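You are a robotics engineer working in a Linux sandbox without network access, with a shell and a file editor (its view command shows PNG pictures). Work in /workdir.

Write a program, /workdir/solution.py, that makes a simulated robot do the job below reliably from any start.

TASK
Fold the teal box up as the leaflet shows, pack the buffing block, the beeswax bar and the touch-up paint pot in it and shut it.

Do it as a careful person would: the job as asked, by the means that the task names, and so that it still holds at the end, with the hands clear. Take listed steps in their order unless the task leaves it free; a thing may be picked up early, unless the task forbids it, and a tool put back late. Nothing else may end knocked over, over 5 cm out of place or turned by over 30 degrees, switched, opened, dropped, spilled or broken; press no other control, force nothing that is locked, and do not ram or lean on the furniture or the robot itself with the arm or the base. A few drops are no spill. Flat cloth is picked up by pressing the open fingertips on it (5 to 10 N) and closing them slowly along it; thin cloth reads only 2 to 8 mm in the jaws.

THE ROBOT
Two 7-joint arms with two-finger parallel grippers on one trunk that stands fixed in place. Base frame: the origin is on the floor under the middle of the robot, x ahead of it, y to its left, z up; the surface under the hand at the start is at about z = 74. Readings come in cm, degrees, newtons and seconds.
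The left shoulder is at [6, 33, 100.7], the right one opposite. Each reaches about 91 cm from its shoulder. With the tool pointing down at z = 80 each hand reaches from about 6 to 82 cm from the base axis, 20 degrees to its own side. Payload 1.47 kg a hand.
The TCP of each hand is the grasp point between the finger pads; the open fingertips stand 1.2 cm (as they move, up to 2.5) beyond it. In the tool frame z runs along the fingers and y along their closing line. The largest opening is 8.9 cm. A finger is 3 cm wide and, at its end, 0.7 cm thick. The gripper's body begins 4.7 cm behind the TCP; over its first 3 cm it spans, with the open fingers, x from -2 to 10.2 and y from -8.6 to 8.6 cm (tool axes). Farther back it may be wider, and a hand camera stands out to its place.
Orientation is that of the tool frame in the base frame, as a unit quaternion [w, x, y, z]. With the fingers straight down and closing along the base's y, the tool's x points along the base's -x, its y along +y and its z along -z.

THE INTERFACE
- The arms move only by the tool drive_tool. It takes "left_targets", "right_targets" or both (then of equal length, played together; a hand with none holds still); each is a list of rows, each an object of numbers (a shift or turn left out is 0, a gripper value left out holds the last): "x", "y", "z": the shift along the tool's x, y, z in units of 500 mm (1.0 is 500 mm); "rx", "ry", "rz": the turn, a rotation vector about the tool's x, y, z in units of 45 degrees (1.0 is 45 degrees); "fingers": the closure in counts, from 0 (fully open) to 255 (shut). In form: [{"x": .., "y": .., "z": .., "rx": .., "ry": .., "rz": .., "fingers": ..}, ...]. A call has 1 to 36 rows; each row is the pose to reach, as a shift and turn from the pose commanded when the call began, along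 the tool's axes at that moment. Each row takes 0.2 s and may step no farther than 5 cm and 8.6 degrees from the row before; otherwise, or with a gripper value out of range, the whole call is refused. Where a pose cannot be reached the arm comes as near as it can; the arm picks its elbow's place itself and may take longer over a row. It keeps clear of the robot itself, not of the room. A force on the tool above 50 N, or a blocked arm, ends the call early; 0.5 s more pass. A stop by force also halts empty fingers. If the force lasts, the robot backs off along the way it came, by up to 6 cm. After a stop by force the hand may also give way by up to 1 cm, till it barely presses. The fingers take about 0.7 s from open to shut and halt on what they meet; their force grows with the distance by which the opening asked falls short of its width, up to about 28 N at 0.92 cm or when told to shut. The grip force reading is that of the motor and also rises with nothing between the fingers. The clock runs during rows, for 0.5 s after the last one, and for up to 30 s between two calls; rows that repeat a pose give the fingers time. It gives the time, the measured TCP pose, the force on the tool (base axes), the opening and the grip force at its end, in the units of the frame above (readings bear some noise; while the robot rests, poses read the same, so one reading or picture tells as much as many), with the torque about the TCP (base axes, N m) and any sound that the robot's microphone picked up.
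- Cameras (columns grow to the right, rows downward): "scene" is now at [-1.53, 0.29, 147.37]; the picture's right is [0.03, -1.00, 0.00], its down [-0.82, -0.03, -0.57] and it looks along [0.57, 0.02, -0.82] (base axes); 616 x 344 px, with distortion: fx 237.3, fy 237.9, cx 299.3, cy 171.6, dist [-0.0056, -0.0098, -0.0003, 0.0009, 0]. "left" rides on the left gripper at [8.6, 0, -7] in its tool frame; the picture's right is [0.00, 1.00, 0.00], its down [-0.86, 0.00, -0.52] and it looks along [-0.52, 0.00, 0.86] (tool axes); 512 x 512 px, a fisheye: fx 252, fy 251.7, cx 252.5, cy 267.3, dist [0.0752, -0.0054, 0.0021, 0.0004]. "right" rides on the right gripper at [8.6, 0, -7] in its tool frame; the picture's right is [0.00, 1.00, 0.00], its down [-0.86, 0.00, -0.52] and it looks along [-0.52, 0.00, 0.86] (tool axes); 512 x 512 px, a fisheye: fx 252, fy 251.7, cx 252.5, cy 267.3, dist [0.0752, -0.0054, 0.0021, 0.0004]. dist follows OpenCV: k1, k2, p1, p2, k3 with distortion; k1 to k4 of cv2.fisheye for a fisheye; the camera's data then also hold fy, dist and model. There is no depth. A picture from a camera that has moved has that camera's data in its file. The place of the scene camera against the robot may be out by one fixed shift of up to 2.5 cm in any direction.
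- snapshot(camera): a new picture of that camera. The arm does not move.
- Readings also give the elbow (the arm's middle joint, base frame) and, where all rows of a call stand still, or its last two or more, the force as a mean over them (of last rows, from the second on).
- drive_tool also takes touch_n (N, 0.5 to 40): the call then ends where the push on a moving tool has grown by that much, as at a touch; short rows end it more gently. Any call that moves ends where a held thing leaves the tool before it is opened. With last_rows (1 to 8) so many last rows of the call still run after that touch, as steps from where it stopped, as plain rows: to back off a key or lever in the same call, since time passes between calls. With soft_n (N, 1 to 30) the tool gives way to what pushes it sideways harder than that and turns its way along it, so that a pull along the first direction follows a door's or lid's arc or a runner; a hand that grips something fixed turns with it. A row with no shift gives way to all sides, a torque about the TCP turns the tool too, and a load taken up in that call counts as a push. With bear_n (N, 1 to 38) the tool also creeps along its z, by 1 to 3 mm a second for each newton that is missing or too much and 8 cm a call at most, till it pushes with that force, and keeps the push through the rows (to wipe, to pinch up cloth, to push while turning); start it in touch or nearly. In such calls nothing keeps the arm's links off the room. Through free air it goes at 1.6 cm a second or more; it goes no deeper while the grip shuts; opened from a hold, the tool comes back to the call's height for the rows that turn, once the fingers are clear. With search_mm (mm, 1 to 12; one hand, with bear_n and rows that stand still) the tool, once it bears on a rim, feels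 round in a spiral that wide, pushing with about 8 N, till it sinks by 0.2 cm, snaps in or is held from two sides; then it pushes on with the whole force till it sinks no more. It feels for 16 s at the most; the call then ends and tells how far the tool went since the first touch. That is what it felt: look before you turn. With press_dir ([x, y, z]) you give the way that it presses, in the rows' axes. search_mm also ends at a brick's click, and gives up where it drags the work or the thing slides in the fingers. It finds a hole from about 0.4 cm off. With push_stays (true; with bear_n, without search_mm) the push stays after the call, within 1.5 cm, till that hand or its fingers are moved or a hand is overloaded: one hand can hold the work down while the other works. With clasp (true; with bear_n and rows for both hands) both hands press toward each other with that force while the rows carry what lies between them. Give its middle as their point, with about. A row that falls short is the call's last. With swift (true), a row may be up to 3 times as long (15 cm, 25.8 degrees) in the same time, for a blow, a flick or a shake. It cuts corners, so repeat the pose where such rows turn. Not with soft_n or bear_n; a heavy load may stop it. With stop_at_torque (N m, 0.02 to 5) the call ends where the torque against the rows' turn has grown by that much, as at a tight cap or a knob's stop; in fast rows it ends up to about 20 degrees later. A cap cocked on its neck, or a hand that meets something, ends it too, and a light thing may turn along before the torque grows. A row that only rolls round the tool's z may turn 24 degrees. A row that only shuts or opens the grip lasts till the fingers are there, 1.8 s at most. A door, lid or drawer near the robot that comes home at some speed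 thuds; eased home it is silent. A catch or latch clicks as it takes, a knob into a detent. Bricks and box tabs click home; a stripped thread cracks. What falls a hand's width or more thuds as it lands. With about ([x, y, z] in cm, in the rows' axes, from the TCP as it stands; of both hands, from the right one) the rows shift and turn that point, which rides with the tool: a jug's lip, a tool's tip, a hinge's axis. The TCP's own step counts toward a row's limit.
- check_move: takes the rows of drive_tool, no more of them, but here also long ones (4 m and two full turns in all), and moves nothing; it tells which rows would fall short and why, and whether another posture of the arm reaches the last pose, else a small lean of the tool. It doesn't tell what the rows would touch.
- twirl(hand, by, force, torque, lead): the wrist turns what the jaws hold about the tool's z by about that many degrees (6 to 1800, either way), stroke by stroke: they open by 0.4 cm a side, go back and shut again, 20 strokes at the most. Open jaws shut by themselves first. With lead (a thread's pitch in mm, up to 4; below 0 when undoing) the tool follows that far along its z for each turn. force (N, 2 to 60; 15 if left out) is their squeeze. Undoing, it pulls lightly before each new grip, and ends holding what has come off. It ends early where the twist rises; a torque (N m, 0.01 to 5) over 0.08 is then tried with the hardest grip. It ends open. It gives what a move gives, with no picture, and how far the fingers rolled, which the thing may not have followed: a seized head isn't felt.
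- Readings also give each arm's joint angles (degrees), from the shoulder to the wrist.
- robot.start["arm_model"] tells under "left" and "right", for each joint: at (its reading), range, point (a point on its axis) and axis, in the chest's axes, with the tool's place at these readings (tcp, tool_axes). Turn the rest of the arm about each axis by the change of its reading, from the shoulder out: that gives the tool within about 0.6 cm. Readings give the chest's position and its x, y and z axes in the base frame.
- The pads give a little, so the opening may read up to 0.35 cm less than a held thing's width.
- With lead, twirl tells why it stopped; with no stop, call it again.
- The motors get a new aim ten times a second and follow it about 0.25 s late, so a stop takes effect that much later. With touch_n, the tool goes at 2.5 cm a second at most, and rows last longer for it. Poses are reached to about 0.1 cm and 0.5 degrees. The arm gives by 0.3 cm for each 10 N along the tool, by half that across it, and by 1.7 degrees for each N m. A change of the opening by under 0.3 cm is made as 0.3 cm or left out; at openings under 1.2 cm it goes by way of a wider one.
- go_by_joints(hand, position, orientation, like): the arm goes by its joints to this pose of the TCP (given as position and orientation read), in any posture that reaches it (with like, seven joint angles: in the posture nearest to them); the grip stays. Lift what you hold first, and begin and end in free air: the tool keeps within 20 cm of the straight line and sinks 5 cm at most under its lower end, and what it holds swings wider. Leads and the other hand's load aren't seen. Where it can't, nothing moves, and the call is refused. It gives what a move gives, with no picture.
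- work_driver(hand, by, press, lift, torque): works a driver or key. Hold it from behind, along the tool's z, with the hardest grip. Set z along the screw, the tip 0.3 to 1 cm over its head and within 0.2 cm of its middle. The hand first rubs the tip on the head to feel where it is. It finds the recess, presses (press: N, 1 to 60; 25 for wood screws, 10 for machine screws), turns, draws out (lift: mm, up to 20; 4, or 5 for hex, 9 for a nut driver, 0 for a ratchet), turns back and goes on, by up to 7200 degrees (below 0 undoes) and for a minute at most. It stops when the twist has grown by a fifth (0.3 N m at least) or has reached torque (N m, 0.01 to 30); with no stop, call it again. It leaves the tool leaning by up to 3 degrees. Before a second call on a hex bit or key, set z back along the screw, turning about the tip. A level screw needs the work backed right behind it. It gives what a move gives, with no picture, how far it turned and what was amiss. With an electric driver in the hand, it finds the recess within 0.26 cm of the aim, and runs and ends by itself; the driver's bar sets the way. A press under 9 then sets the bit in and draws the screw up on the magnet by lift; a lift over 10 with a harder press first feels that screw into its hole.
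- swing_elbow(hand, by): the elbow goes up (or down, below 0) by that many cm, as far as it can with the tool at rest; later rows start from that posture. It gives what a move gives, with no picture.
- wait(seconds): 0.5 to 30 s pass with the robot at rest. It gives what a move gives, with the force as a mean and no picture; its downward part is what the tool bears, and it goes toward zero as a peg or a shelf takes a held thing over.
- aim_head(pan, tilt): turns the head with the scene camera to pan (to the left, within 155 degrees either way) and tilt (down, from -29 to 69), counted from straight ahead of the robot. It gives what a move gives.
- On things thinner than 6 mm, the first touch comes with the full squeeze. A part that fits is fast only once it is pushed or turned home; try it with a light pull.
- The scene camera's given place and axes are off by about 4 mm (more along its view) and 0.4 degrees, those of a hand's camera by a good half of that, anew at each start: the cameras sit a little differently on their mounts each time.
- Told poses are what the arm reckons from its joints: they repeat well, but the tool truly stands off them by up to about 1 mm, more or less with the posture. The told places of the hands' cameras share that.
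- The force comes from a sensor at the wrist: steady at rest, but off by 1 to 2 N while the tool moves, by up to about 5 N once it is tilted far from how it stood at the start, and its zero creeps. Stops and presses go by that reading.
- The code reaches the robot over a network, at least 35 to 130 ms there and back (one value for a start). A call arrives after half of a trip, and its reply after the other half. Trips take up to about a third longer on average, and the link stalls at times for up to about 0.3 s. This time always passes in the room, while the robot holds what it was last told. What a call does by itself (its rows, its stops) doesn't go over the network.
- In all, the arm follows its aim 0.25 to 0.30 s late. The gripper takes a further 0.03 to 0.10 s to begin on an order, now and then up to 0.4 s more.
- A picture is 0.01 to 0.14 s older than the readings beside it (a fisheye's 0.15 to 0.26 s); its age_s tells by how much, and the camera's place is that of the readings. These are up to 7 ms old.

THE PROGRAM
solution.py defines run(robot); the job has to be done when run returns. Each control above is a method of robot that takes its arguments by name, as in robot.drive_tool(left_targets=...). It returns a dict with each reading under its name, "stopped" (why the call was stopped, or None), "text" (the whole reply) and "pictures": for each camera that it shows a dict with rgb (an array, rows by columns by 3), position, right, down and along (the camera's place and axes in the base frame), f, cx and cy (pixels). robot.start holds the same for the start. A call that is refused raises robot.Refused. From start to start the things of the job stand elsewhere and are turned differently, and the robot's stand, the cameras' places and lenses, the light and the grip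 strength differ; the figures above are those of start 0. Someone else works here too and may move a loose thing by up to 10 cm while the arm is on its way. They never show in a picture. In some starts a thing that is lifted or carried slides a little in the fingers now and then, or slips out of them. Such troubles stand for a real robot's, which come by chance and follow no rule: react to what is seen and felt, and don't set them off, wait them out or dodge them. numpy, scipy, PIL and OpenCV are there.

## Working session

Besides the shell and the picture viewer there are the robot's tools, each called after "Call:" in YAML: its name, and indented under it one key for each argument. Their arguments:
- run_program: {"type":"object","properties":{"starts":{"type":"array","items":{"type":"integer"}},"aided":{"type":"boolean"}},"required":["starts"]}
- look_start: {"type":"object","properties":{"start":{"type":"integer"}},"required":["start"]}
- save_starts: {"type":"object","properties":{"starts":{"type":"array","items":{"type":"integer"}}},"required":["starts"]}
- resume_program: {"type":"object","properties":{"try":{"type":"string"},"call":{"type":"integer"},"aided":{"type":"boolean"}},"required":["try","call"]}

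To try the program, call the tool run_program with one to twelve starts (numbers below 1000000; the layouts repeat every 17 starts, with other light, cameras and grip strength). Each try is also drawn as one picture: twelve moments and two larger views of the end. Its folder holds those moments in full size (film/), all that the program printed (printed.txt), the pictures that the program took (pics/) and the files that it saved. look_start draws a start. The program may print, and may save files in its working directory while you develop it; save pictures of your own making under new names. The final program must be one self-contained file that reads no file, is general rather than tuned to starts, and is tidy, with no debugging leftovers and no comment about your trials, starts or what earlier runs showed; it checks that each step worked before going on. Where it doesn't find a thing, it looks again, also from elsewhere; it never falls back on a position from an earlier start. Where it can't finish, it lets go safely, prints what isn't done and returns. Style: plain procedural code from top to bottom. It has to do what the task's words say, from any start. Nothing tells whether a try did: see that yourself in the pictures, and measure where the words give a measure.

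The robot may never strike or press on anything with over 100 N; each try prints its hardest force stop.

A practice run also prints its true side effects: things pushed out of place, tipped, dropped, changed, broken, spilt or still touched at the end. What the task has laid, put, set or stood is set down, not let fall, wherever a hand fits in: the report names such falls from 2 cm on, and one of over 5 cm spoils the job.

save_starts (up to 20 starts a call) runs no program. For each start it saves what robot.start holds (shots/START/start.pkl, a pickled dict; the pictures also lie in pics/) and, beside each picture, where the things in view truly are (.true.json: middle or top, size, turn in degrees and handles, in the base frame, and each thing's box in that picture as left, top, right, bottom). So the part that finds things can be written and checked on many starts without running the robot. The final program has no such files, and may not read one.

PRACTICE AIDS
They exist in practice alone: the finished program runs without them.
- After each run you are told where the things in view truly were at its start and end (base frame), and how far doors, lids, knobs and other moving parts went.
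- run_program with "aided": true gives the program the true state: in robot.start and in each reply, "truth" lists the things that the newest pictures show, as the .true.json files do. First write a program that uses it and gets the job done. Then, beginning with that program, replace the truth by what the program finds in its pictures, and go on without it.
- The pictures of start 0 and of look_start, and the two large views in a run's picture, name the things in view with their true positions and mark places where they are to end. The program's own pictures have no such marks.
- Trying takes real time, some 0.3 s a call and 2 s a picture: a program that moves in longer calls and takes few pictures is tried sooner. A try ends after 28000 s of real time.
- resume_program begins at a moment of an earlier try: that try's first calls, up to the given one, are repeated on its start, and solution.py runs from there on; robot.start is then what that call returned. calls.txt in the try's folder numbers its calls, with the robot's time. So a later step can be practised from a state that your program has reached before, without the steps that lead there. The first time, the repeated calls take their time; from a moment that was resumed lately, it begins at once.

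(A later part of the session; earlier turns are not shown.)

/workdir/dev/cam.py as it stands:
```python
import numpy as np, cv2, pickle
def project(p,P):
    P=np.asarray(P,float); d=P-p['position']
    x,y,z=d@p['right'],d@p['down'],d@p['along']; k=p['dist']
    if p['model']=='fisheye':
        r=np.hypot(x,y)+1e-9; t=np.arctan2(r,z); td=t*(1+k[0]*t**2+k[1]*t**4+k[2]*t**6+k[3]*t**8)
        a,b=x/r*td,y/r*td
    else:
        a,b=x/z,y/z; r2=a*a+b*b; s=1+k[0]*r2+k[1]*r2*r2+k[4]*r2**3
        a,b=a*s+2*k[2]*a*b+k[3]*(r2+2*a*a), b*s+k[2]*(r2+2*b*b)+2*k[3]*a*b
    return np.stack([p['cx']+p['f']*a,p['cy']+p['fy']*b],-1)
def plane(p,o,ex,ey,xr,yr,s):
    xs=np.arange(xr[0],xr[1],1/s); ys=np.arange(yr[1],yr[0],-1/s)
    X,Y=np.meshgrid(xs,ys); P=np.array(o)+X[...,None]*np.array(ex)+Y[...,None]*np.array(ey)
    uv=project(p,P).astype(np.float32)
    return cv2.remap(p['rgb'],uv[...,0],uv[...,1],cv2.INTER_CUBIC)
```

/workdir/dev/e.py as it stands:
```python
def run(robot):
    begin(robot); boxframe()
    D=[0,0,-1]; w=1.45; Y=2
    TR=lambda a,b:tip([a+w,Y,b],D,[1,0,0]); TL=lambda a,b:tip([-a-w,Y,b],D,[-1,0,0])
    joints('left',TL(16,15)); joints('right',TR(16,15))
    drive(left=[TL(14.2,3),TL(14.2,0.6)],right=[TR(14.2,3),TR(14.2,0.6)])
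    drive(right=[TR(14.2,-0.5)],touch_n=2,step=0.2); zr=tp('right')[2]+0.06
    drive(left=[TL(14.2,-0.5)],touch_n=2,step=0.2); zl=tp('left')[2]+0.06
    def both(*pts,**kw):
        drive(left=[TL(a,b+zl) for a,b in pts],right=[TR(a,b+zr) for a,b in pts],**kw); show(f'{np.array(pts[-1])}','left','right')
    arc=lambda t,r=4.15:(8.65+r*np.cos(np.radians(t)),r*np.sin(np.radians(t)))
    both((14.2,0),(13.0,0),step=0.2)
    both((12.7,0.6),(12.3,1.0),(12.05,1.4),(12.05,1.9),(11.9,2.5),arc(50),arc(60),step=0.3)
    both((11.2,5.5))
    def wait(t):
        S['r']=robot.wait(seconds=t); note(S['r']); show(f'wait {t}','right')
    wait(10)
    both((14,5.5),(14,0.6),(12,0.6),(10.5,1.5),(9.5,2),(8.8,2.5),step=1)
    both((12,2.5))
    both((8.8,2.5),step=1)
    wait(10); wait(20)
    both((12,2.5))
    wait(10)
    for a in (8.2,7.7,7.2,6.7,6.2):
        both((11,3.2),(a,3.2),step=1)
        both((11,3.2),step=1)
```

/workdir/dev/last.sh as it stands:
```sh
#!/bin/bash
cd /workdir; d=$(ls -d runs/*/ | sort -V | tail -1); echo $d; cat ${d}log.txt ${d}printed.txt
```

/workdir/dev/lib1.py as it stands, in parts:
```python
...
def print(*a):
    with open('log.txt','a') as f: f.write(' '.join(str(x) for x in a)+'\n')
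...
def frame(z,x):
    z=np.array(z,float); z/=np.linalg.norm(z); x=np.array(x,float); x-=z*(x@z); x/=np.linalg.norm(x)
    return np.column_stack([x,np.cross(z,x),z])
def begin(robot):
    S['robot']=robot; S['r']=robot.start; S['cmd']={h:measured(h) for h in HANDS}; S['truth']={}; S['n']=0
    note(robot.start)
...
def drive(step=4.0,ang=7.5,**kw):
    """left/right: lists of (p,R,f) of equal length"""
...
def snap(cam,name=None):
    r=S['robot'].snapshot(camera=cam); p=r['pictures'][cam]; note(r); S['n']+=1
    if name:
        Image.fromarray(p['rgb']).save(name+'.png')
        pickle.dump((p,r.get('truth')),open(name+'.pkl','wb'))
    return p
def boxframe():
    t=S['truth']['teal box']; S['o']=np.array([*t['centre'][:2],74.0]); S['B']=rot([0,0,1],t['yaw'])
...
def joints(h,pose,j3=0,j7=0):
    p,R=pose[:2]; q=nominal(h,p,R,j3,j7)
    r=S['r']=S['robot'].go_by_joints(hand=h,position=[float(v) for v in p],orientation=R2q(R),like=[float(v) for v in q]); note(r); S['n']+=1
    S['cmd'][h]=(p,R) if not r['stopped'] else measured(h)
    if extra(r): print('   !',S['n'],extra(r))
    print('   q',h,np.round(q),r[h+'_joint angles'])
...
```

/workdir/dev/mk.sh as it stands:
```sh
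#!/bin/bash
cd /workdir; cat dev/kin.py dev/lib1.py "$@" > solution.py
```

Call:
run_program:
  starts: [10]
  aided: true

```text
start 10: the program ran to its end; ended at 100 s after 26 calls; force stops 0; side effects: none; picture: runs/014_start10/film.png
truly, at the start (base frame, cm): teal box middle [42.3, 11.4, 74.1], turned -94.0 degrees; buffing block middle [59.4, -12.2, 75.9], turned 97.0 degrees; teal box inside top [42.5, 11.4, 74.3], turned -94.0 degrees; beeswax bar middle [51.5, -13.9, 75.9], turned 108.0 degrees; touch-up paint pot middle [43.7, -15.5, 76.1], turned 102.0 degrees; teal box left back ear middle [52.8, 21.8, 74.1], turned to 0.0 degrees (shut 90.0, open 0.0); teal box left side middle [43.1, 22.4, 74.1], turned to 0.0 degrees (shut 90.0, open 0.0); teal box back wall middle [52.1, 10.7, 74.1], turned to -0.0 degrees (shut 90.0, open 0.0); teal box left lid wing middle [62.4, 20.1, 74.1], turned to 0.0 degrees (shut 90.0, open 0.0); teal box left front ear middle [33.1, 23.1, 74.1], turned to -0.0 degrees (shut 90.0, open 0.0); teal box lid middle [61.4, 10.1, 74.1], turned to 0.0 degrees (shut 90.0, open 0.0); teal box front wall middle [32.5, 12.1, 74.1], turned to -0.0 degrees (shut 90.0, open 0.0); small goods board middle [51.5, -13.9, 74.4], turned 102.0 degrees; teal box wall top middle [29.8, 12.2, 74.1], turned to -0.0 degrees (shut 90.0, open 0.0); teal box right back ear middle [51.3, -0.3, 74.1], turned to 0.0 degrees (shut 90.0, open 0.0); teal box right side middle [41.6, 0.4, 74.1], turned to 0.0 degrees (shut 90.0, open 0.0)
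truly, at the end (base frame, cm): teal box middle [42.3, 11.5, 74.2], turned -94.0 degrees; buffing block middle [59.4, -12.2, 75.9], turned 97.0 degrees; teal box inside top [42.5, 11.5, 74.3], turned -94.0 degrees; beeswax bar middle [51.5, -13.9, 75.9], turned 108.0 degrees; touch-up paint pot middle [43.7, -15.5, 76.1], turned 102.0 degrees; teal box left side middle [43.0, 21.1, 76.4], turned to 67.3 degrees (shut 90.0, open 0.0); teal box right side middle [41.7, 1.9, 76.4], turned to 65.6 degrees (shut 90.0, open 0.0); teal box left back ear middle [52.7, 20.4, 76.4], turned to 0.0 degrees (shut 90.0, open 0.0); teal box right back ear middle [51.4, 1.2, 76.3], turned to 0.0 degrees (shut 90.0, open 0.0); teal box right front ear middle [31.7, 2.6, 76.3], turned to 0.0 degrees (shut 90.0, open 0.0); teal box left front ear middle [33.0, 21.7, 76.4], turned to -0.0 degrees (shut 90.0, open 0.0); teal box back wall middle [52.1, 10.8, 74.2], turned to -0.0 degrees (shut 90.0, open 0.0); small goods board middle [51.5, -13.9, 74.4], turned 102.0 degrees; teal box front wall middle [32.5, 12.2, 74.2], turned to 0.0 degrees (shut 90.0, open 0.0); teal box left lid wing middle [62.4, 20.2, 74.2], turned to 0.0 degrees (shut 90.0, open 0.0); teal box right lid wing middle [61.0, 0.2, 74.2], turned to 0.3 degrees (shut 90.0, open 0.0)
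truly, parts that move: teal box left back ear turns from 90 (shut) to 0 (open) degrees: 0 at the start, 0 to 0 on the way, 0 at the end; teal box left side turns from 90 (shut) to 0 (open) degrees: 0 at the start, 0 to 131.2 on the way, 67.3 at the end; teal box back wall turns from 90 (shut) to 0 (open) degrees: -0 at the start, -0.2 to 0.8 on the way, -0 at the end; teal box left lid wing turns from 90 (shut) to 0 (open) degrees: 0 at the start, 0 to 0 on the way, 0 at the end; teal box left front ear turns from 90 (shut) to 0 (open) degrees: -0 at the start, -0 to -0 on the way, -0 at the end; teal box lid turns from 90 (shut) to 0 (open) degrees: 0 at the start, 0 to 0 on the way, 0 at the end; teal box front wall turns from 90 (shut) to 0 (open) degrees: -0 at the start, -0 to 0.2 on the way, 0 at the end; teal box wall top turns from 90 (shut) to 0 (open) degrees: -0 at the start, -0 to -0 on the way, -0 at the end
```

```bash
cd /workdir; dev/last.sh | sed 's/l:tip.*r:tip/r:tip/'
```

```text
runs/014_start10/
   q left [  6. -10.   0. 137.   0.  53.  92.] [5.5, -10.0, 0.8, 136.8, 0.0, 53.3, 92.3]
   q right [ 36.   1.  -0. 125.   0.  54. 130.] [26.9, 1.3, 9.1, 124.3, -0.4, 54.6, 130.2]
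  6 [13.  0.]   box=0.1,0.1,0.2,-94,t0 r:tip=[14.9   2.02 -0.05] F=[ 7.24 -1.8   3.7 ] o=0.0
  7 [10.73  3.59] LS=58 RS=58 box=0.1,0.1,0.1,-94,t0 r:tip=[12.73  2.07  4.05] F=[12.84 -4.42 12.5 ] o=0.0
  8 [11.2  5.5] LS=25 RS=25 box=-0.1,0.2,0.1,-94,t0 r:tip=[12.61  1.97  5.5 ] F=[ 0.01 -0.1   0.  ] o=0.0
  8 wait 10    LS=25 RS=25 box=-0.1,0.2,0.1,-94,t0 r:tip=[12.61  1.97  5.53] F=[ 0.01 -0.1  -0.2 ] o=0.0
  9 [8.8 2.5]  LS=87 RS=88 BW=1 box=-0.1,0.2,0.5,-94,t3 r:tip=[10.46  2.02  2.46] F=[ 3.53 -0.25  1.6 ] o=0.0
 10 [12.   2.5] LS=49 RS=46 box=-0.1,0.1,0.2,-94,t0 r:tip=[13.42  1.94  2.52] F=[-0.09 -0.21 -0.2 ] o=0.0
 11 [8.8 2.5]  LS=90 RS=88 box=-0.0,0.2,0.1,-94,t0 r:tip=[10.32  2.03  2.54] F=[3.09 0.32 1.4 ] o=0.0
 11 wait 10    LS=90 RS=88 box=-0.0,0.2,0.1,-94,t0 r:tip=[10.28  2.02  2.54] F=[2.88 0.4  1.2 ] o=0.0
 11 wait 20    LS=90 RS=89 box=-0.0,0.2,0.1,-94,t0 r:tip=[10.28  2.01  2.54] F=[2.67 0.49 1.3 ] o=0.0
 12 [12.   2.5] LS=51 RS=51 box=-0.0,0.1,0.2,-94,t0 r:tip=[13.45  1.93  2.48] F=[ 0.3   0.02 -0.1 ] o=0.0
 12 wait 10    LS=51 RS=51 box=-0.0,0.1,0.2,-94,t0 r:tip=[13.47  1.98  2.49] F=[0.09 0.11 0.1 ] o=0.0
 13 [8.2 3.2]  LS=99 RS=99 box=-0.0,0.1,0.1,-94,t0 r:tip=[9.76 2.03 3.21] F=[4.19 0.29 1.4 ] o=0.0
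 14 [11.   3.2] LS=62 RS=62 box=0.0,0.0,0.3,-94,t0 r:tip=[12.49  1.96  3.21] F=[ 0.2   0.01 -0.3 ] o=0.0
 15 [7.7 3.2]  LS=107 RS=107 box=-0.0,0.1,0.2,-94,t0 r:tip=[9.33 2.02 3.12] F=[ 4.42 -0.19  0.  ] o=0.0
 16 [11.   3.2] LS=62 RS=62 box=0.0,0.0,0.2,-94,t0 r:tip=[12.48  1.96  3.23] F=[ 0.61 -0.06  0.2 ] o=0.0
 17 [7.2 3.2]  LS=116 RS=116 box=0.0,0.0,0.3,-94,t0 r:tip=[8.9  1.97 3.05] F=[ 4.82 -0.06 -0.2 ] o=0.0
 18 [11.   3.2] LS=63 RS=62 box=0.0,0.0,0.2,-94,t0 r:tip=[12.43  2.04  3.24] F=[0.1  0.01 0.2 ] o=0.0
 19 [6.7 3.2]  LS=124 RS=121 box=-0.1,-0.0,0.1,-94,t0 r:tip=[8.34 2.01 3.13] F=[ 3.61 -0.05  0.1 ] o=0.0
 20 [11.   3.2] LS=63 RS=62 box=0.0,0.0,0.2,-94,t0 r:tip=[12.48  1.99  3.23] F=[-0.1  -0.01  0.1 ] o=0.0
 21 [6.2 3.2]  LS=131 RS=126 box=-0.2,0.1,0.1,-94,t0 r:tip=[7.77 2.02 3.21] F=[3.38 0.44 1.  ] o=0.0
 22 [11.   3.2] LS=67 RS=66 box=-0.1,-0.0,0.2,-94,t0 r:tip=[12.45  2.01  3.21] F=[ 0.11 -0.19  0.1 ] o=0.0
```

```bash
cd /workdir; python3 - <<'EOF'
s=open('dev/e.py').read()
s=s[:s.index("    wait(10)\n    both((14,5.5)")]
s+='''    both((14,5.5),(14,0.6),(12,0.6),(10.5,1.5),(9.5,2),(8.8,2.5),step=1)
    both((14,2.5))
    def face(t,r=3.3):
        t=np.radians(t); return (8.65+r*np.cos(t)+0.15*np.sin(t),0.1+r*np.sin(t)-0.15*np.cos(t))
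    for a in (105,120,135,150,165,180,180,180):
        pts=[(12,2.5),(9,3.2)]+[face(t) for t in range(90,a+1,15)]
        both(*pts,step=1)
        if a==180: wait(5)
        both(*pts[::-1],(14,2.5),step=1)
    wait(30); wait(30)
'''
open('dev/e.py','w').write(s)
EOF
dev/mk.sh dev/e.py
```

```text
(no output)
```

Call:
run_program:
  starts: [10]
  aided: true

```text
start 10: the program ran to its end; ended at 157 s after 31 calls; force stops 3, the hardest at 55 N; side effects: none; picture: runs/015_start10/film.png
truly, at the start (base frame, cm): teal box middle [42.3, 11.4, 74.1], turned -94.0 degrees; buffing block middle [59.4, -12.2, 75.9], turned 97.0 degrees; teal box inside top [42.5, 11.4, 74.3], turned -94.0 degrees; beeswax bar middle [51.5, -13.9, 75.9], turned 108.0 degrees; touch-up paint pot middle [43.7, -15.5, 76.1], turned 102.0 degrees; teal box left back ear middle [52.8, 21.8, 74.1], turned to 0.0 degrees (shut 90.0, open 0.0); teal box left side middle [43.1, 22.4, 74.1], turned to 0.0 degrees (shut 90.0, open 0.0); teal box back wall middle [52.1, 10.7, 74.1], turned to -0.0 degrees (shut 90.0, open 0.0); teal box left lid wing middle [62.4, 20.1, 74.1], turned to 0.0 degrees (shut 90.0, open 0.0); teal box left front ear middle [33.1, 23.1, 74.1], turned to -0.0 degrees (shut 90.0, open 0.0); teal box lid middle [61.4, 10.1, 74.1], turned to 0.0 degrees (shut 90.0, open 0.0); teal box front wall middle [32.5, 12.1, 74.1], turned to -0.0 degrees (shut 90.0, open 0.0); small goods board middle [51.5, -13.9, 74.4], turned 102.0 degrees; teal box wall top middle [29.8, 12.2, 74.1], turned to -0.0 degrees (shut 90.0, open 0.0); teal box right back ear middle [51.3, -0.3, 74.1], turned to 0.0 degrees (shut 90.0, open 0.0); teal box right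 side middle [41.6, 0.4, 74.1], turned to 0.0 degrees (shut 90.0, open 0.0)
truly, at the end (base frame, cm): teal box middle [42.8, 11.4, 74.1], turned -94.0 degrees; buffing block middle [59.4, -12.2, 75.9], turned 97.0 degrees; teal box inside top [43.0, 11.4, 74.3], turned -94.0 degrees; beeswax bar middle [51.5, -13.9, 75.9], turned 108.0 degrees; touch-up paint pot middle [43.7, -15.5, 76.1], turned 102.0 degrees; teal box left side middle [43.5, 20.2, 76.6], turned to 85.4 degrees (shut 90.0, open 0.0); teal box right side middle [42.1, 2.6, 76.6], turned to 85.3 degrees (shut 90.0, open 0.0); teal box right back ear middle [51.8, 1.5, 76.5], turned to -6.2 degrees (shut 90.0, open 0.0); teal box left back ear middle [53.3, 19.7, 76.5], turned to -6.3 degrees (shut 90.0, open 0.0); teal box left front ear middle [33.6, 21.3, 76.5], turned to -6.1 degrees (shut 90.0, open 0.0); teal box right front ear middle [32.2, 3.0, 76.5], turned to -6.2 degrees (shut 90.0, open 0.0); small goods board middle [51.5, -13.9, 74.4], turned 102.0 degrees; teal box back wall middle [52.6, 10.6, 74.1], turned to 0.0 degrees (shut 90.0, open 0.0); teal box right lid wing middle [61.4, -0.1, 74.2], turned to 0.4 degrees (shut 90.0, open 0.0); teal box left lid wing middle [63.0, 19.9, 74.2], turned to 0.1 degrees (shut 90.0, open 0.0); teal box front wall middle [33.0, 12.1, 74.2], turned to 0.2 degrees (shut 90.0, open 0.0)
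truly, parts that move: teal box left back ear turns from 90 (shut) to 0 (open) degrees: 0 at the start, -14.7 to 0 on the way, -6.3 at the end; teal box left side turns from 90 (shut) to 0 (open) degrees: 0 at the start, 0 to 142.5 on the way, 85.4 at the end; teal box back wall turns from 90 (shut) to 0 (open) degrees: -0 at the start, -0.3 to 0.8 on the way, 0 at the end; teal box left lid wing turns from 90 (shut) to 0 (open) degrees: 0 at the start, 0 to 0.1 on the way, 0.1 at the end; teal box left front ear turns from 90 (shut) to 0 (open) degrees: -0 at the start, -14.4 to -0 on the way, -6.1 at the end; teal box lid turns from 90 (shut) to 0 (open) degrees: 0 at the start, 0 to 0 on the way, 0 at the end; teal box front wall turns from 90 (shut) to 0 (open) degrees: -0 at the start, -0.1 to 0.3 on the way, 0.2 at the end; teal box wall top turns from 90 (shut) to 0 (open) degrees: -0 at the start, -0 to -0 on the way, 0 at the end
```

```bash
cd /workdir; dev/last.sh | sed 's/l:tip.*r:tip/r:tip/'
```

```text
runs/015_start10/
   q left [  6. -10.   0. 137.   0.  53.  92.] [5.5, -10.0, 0.8, 136.8, 0.0, 53.3, 92.3]
   q right [ 36.   1.  -0. 125.   0.  54. 130.] [29.7, 1.2, 6.3, 124.5, -0.3, 54.2, 130.0]
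  6 [13.  0.]   box=0.1,0.1,0.2,-94,t0 r:tip=[14.93  2.01  0.01] F=[ 7.08 -0.91  3.3 ] o=0.0
  7 [10.73  3.59] LS=58 RS=56 box=0.1,0.1,0.1,-94,t0 r:tip=[12.83  2.07  3.98] F=[13.64 -4.36 12.8 ] o=0.0
  8 [11.2  5.5] LS=25 RS=24 box=0.1,0.1,0.1,-94,t0 r:tip=[12.64  1.96  5.48] F=[ 0.21 -0.19 -0.1 ] o=0.0
  9 [8.8 2.5]  LS=87 RS=87 BW=1 box=-0.2,0.2,0.6,-94,t3 r:tip=[10.46  2.01  2.51] F=[3.31 0.03 1.1 ] o=0.0
 10 [14.   2.5] LS=45 RS=42 box=-0.2,0.1,0.2,-94,t0 r:tip=[15.44  1.95  2.52] F=[ 0.11 -0.09 -0.1 ] o=0.0
 11 [7.94 3.33] LS=102 RS=100 box=0.1,0.1,0.2,-93,t0 r:tip=[9.7  1.95 3.24] F=[ 4.52 -0.18 -0.2 ] o=0.0
 12 [14.   2.5] LS=51 RS=50 box=-0.0,0.1,0.2,-94,t0 r:tip=[15.47  1.98  2.51] F=[-0.19 -0.11  0.  ] o=0.0
 13 [7.13 3.03] LS=116 RS=119 box=0.2,0.1,0.2,-93,t0 r:tip=[8.82 2.02 2.93] F=[ 4.42 -0.19  0.  ] o=0.0
 14 [14.   2.5] LS=58 RS=60 box=0.1,0.1,0.2,-94,t0 r:tip=[15.49  2.    2.5 ] F=[-0.09 -0.21 -0.2 ] o=0.0
 15 [6.42 2.54] LS=131 RS=133 box=0.1,0.2,0.1,-94,t0 r:tip=[8.09 1.99 2.53] F=[4.2  0.09 0.9 ] o=0.0
 16 [14.   2.5] LS=66 RS=68 box=0.1,0.1,0.2,-94,t0 r:tip=[15.41  2.02  2.5 ] F=[-0.41  0.07 -0.1 ] o=0.0
 17 [5.87 1.88] LS=139 RS=139 LF=-3 RF=-3 LB=-3 RB=-3 box=-0.0,0.2,0.1,-94,t0 r:tip=[7.72 2.   2.28] F=[11.65 -3.2  10.5 ] o=0.0
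 18 [14.   2.5] LS=72 RS=73 LF=-1 RF=-1 LB=-1 RB=-1 box=0.1,0.2,0.1,-94,t0 r:tip=[15.43  1.93  2.47] F=[ 0.03 -0.4  -0.1 ] o=0.0
 19 [5.5 1.1]  LS=141 RS=142 LF=-6 RF=-7 LB=-6 RB=-7 box=0.1,0.3,0.1,-94,t0 r:tip=[7.66 1.99 2.13] F=[21.65 -8.61 24.2 ] o=0.0
 20 [14.   2.5] LS=77 RS=78 LF=-1 RF=-0 LB=-1 RB=-0 box=0.1,0.2,0.1,-94,t0 r:tip=[15.43  1.96  2.49] F=[-0.09 -0.21 -0.1 ] o=0.0
   ! 21 stopped in row 13 (left hand): the force on the tool passed its limit at 51 N (the readings are from after the stop); the commanded pose is now the measured one
 21 [5.35 0.25] LS=140 RS=140 LF=-8 RF=-8 LB=-8 RB=-9 box=-0.0,0.4,0.1,-94,t0 r:tip=[7.59 2.15 2.31] F=[ 5.29 -1.13  5.6 ] o=0.0
 21 wait 5     LS=140 RS=140 LF=-9 RF=-9 LB=-9 RB=-9 box=-0.0,0.4,0.1,-94,t0 r:tip=[7.59 2.19 2.31] F=[ 4.91 -1.36  5.4 ] o=0.0
 22 [14.   2.5] LS=84 RS=83 LF=-4 RF=-4 LB=-4 RB=-4 box=-0.0,0.3,0.1,-94,t0 r:tip=[15.38  2.    2.23] F=[ 0.13 -0.39 -0.2 ] o=0.0
   ! 23 stopped in row 13 (right hand): the force on the tool passed its limit at 55 N (the readings are from after the stop); the commanded pose is now the measured one
 23 [5.35 0.25] LS=142 RS=142 LF=-12 RF=-12 LB=-12 RB=-13 box=-0.0,0.5,0.1,-94,t0 r:tip=[7.6  2.2  2.14] F=[ 4.71 -1.37  5.7 ] o=0.0
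 23 wait 5     LS=142 RS=142 LF=-13 RF=-13 LB=-13 RB=-13 box=-0.0,0.5,0.1,-94,t0 r:tip=[7.58 2.22 2.14] F=[ 4.39 -1.1   5.7 ] o=0.0
 24 [14.   2.5] LS=84 RS=84 LF=-6 RF=-6 LB=-6 RB=-6 box=-0.0,0.4,0.2,-94,t0 r:tip=[15.39  2.02  2.22] F=[0. 0. 0.] o=0.0
   ! 25 stopped in row 13 (right hand): the force on the tool passed its limit at 54 N (the readings are from after the stop); the commanded pose is now the measured one
 25 [5.35 0.25] LS=142 RS=142 LF=-14 RF=-14 LB=-14 RB=-14 box=-0.0,0.6,0.1,-94,t0 r:tip=[7.64 2.2  2.08] F=[ 4.23 -0.31  4.7 ] o=0.0
 25 wait 5     LS=142 RS=142 LF=-14 RF=-14 LB=-15 RB=-14 box=-0.0,0.6,0.1,-94,t0 r:tip=[7.63 2.22 2.07] F=[ 4.27 -0.9   5.4 ] o=0.0
 26 [14.   2.5] LS=85 RS=85 LF=-6 RF=-6 LB=-6 RB=-6 box=-0.0,0.5,0.1,-94,t0 r:tip=[15.39  2.04  2.2 ] F=[0. 0. 0.] o=0.0
 26 wait 30    LS=85 RS=85 LF=-6 RF=-6 LB=-6 RB=-6 box=-0.0,0.5,0.1,-94,t0 r:tip=[15.4   1.97  2.22] F=[-0.01  0.1   0.  ] o=0.0
 26 wait 30    LS=85 RS=85 LF=-6 RF=-6 LB=-6 RB=-6 box=-0.0,0.5,0.1,-94,t0 r:tip=[15.4   1.97  2.22] F=[0.09 0.11 0.  ] o=0.0
```

```bash
cd /workdir
cat > dev/e.py <<'EOF'
def run(robot):
    begin(robot); boxframe()
    D=[0,0,-1]
    a=np.radians(31)
    L=frame([0,-np.cos(a),np.sin(a)],[0,0,1])
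    joints('right',(np.array([48,-10,95.]),frame(D,[1,0,0])))
    joints('left',(np.array([48,18,100.]),L))
    k=0
    for x in ([1,0,0],[0,-1,0]):
        for f in (0,255):
            drive(right=[(np.array([48,-10,95.]),frame(D,x),f)]*6)
            snap('left',f'h{k}'); k+=1
EOF
dev/mk.sh dev/e.py
```

```text
(no output)
```

Call:
run_program:
  starts: [10]

```text
start 10: the program crashed; ended at 0 s after 0 calls; force stops 0; side effects: none; picture: runs/016_start10/film.png
truly, at the start (base frame, cm): teal box middle [42.3, 11.4, 74.1], turned -94.0 degrees; buffing block middle [59.4, -12.2, 75.9], turned 97.0 degrees; teal box inside top [42.5, 11.4, 74.3], turned -94.0 degrees; beeswax bar middle [51.5, -13.9, 75.9], turned 108.0 degrees; touch-up paint pot middle [43.7, -15.5, 76.1], turned 102.0 degrees; teal box left back ear middle [52.8, 21.8, 74.1], turned to 0.0 degrees (shut 90.0, open 0.0); teal box left side middle [43.1, 22.4, 74.1], turned to 0.0 degrees (shut 90.0, open 0.0); teal box back wall middle [52.1, 10.7, 74.1], turned to -0.0 degrees (shut 90.0, open 0.0); teal box left lid wing middle [62.4, 20.1, 74.1], turned to 0.0 degrees (shut 90.0, open 0.0); teal box left front ear middle [33.1, 23.1, 74.1], turned to -0.0 degrees (shut 90.0, open 0.0); teal box lid middle [61.4, 10.1, 74.1], turned to 0.0 degrees (shut 90.0, open 0.0); teal box front wall middle [32.5, 12.1, 74.1], turned to -0.0 degrees (shut 90.0, open 0.0); small goods board middle [51.5, -13.9, 74.4], turned 102.0 degrees; teal box wall top middle [29.8, 12.2, 74.1], turned to -0.0 degrees (shut 90.0, open 0.0); teal box right back ear middle [51.3, -0.3, 74.1], turned to 0.0 degrees (shut 90.0, open 0.0); teal box right side middle [41.6, 0.4, 74.1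], turned to 0.0 degrees (shut 90.0, open 0.0)
truly, at the end (base frame, cm): teal box middle [42.3, 11.4, 74.1], turned -94.0 degrees; buffing block middle [59.4, -12.2, 75.9], turned 97.0 degrees; teal box inside top [42.5, 11.4, 74.3], turned -94.0 degrees; beeswax bar middle [51.5, -13.9, 75.9], turned 108.0 degrees; touch-up paint pot middle [43.7, -15.5, 76.1], turned 102.0 degrees; teal box left back ear middle [52.8, 21.8, 74.1], turned to 0.0 degrees (shut 90.0, open 0.0); teal box left side middle [43.1, 22.4, 74.1], turned to 0.0 degrees (shut 90.0, open 0.0); teal box back wall middle [52.1, 10.7, 74.1], turned to -0.0 degrees (shut 90.0, open 0.0); teal box left lid wing middle [62.4, 20.1, 74.1], turned to 0.0 degrees (shut 90.0, open 0.0); teal box left front ear middle [33.1, 23.1, 74.1], turned to -0.0 degrees (shut 90.0, open 0.0); teal box lid middle [61.4, 10.1, 74.1], turned to 0.0 degrees (shut 90.0, open 0.0); teal box front wall middle [32.5, 12.1, 74.1], turned to -0.0 degrees (shut 90.0, open 0.0); small goods board middle [51.5, -13.9, 74.4], turned 102.0 degrees; teal box wall top middle [29.8, 12.2, 74.1], turned to -0.0 degrees (shut 90.0, open 0.0); teal box right back ear middle [51.3, -0.3, 74.1], turned to 0.0 degrees (shut 90.0, open 0.0); teal box right side middle [41.6, 0.4, 74.1], turned to 0.0 degrees (shut 90.0, open 0.0)
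truly, parts that move: teal box left back ear turns from 90 (shut) to 0 (open) degrees: 0 at the start, 0 to 0 on the way, 0 at the end; teal box left side turns from 90 (shut) to 0 (open) degrees: 0 at the start, 0 to 0 on the way, 0 at the end; teal box back wall turns from 90 (shut) to 0 (open) degrees: -0 at the start, -0 to -0 on the way, -0 at the end; teal box left lid wing turns from 90 (shut) to 0 (open) degrees: 0 at the start, 0 to 0 on the way, 0 at the end; teal box left front ear turns from 90 (shut) to 0 (open) degrees: -0 at the start, -0 to -0 on the way, -0 at the end; teal box lid turns from 90 (shut) to 0 (open) degrees: 0 at the start, 0 to 0 on the way, 0 at the end; teal box front wall turns from 90 (shut) to 0 (open) degrees: -0 at the start, -0 to -0 on the way, -0 at the end; teal box wall top turns from 90 (shut) to 0 (open) degrees: -0 at the start, -0 to -0 on the way, -0 at the end
Traceback (most recent call last):
  File "solution.py", line 140, in run
    begin(robot); boxframe()
                  ~~~~~~~~^^
  File "solution.py", line 100, in boxframe
    t=S['truth']['teal box']; S['o']=np.array([*t['centre'][:2],74.0]); S['B']=rot([0,0,1],t['yaw'])
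      ~~~~~~~~~~^^^^^^^^^^^^
KeyError: 'teal box'
```

```bash
cd /workdir; dev/last.sh; python3 - <<'EOF'
import sys,glob; sys.path.insert(0,'dev')
from cam import *
from PIL import Image
d=sorted(glob.glob('runs/*/'))[-1]
ims=[];s=18
for n in range(4):
    p,t=pickle.load(open(d+f'h{n}.pkl','rb'))
    im=plane(p,[48,-10,95],[-1,0,0],[0,0,1],(-14,14),(-4,34),s)
    im=(255*(im/255)**0.6).astype(np.uint8)
    for x in range(-14,15,2):
        for y in range(-4,35,2):
            cv2.circle(im,(int((x+14)*s),int((34-y)*s)),1 if (x%10 or y%10) else 3,(255,0,0),-1)
    ims.append(im)
print(p['position'],p['along'])
Image.fromarray(np.hstack(ims)).save('pics/a.png')
EOF
```

```text
runs/016_start10/
Traceback (most recent call last):
  File "solution.py", line 140, in run
    begin(robot); boxframe()
                  ~~~~~~~~^^
  File "solution.py", line 100, in boxframe
    t=S['truth']['teal box']; S['o']=np.array([*t['centre'][:2],74.0]); S['B']=rot([0,0,1],t['yaw'])
      ~~~~~~~~~~^^^^^^^^^^^^
KeyError: 'teal box'cat: runs/016_start10/log.txt: No such file or directory
Traceback (most recent call last):
  File "<stdin>", line 7, in <module>
FileNotFoundError: [Errno 2] No such file or directory: 'runs/016_start10/h0.pkl'
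```

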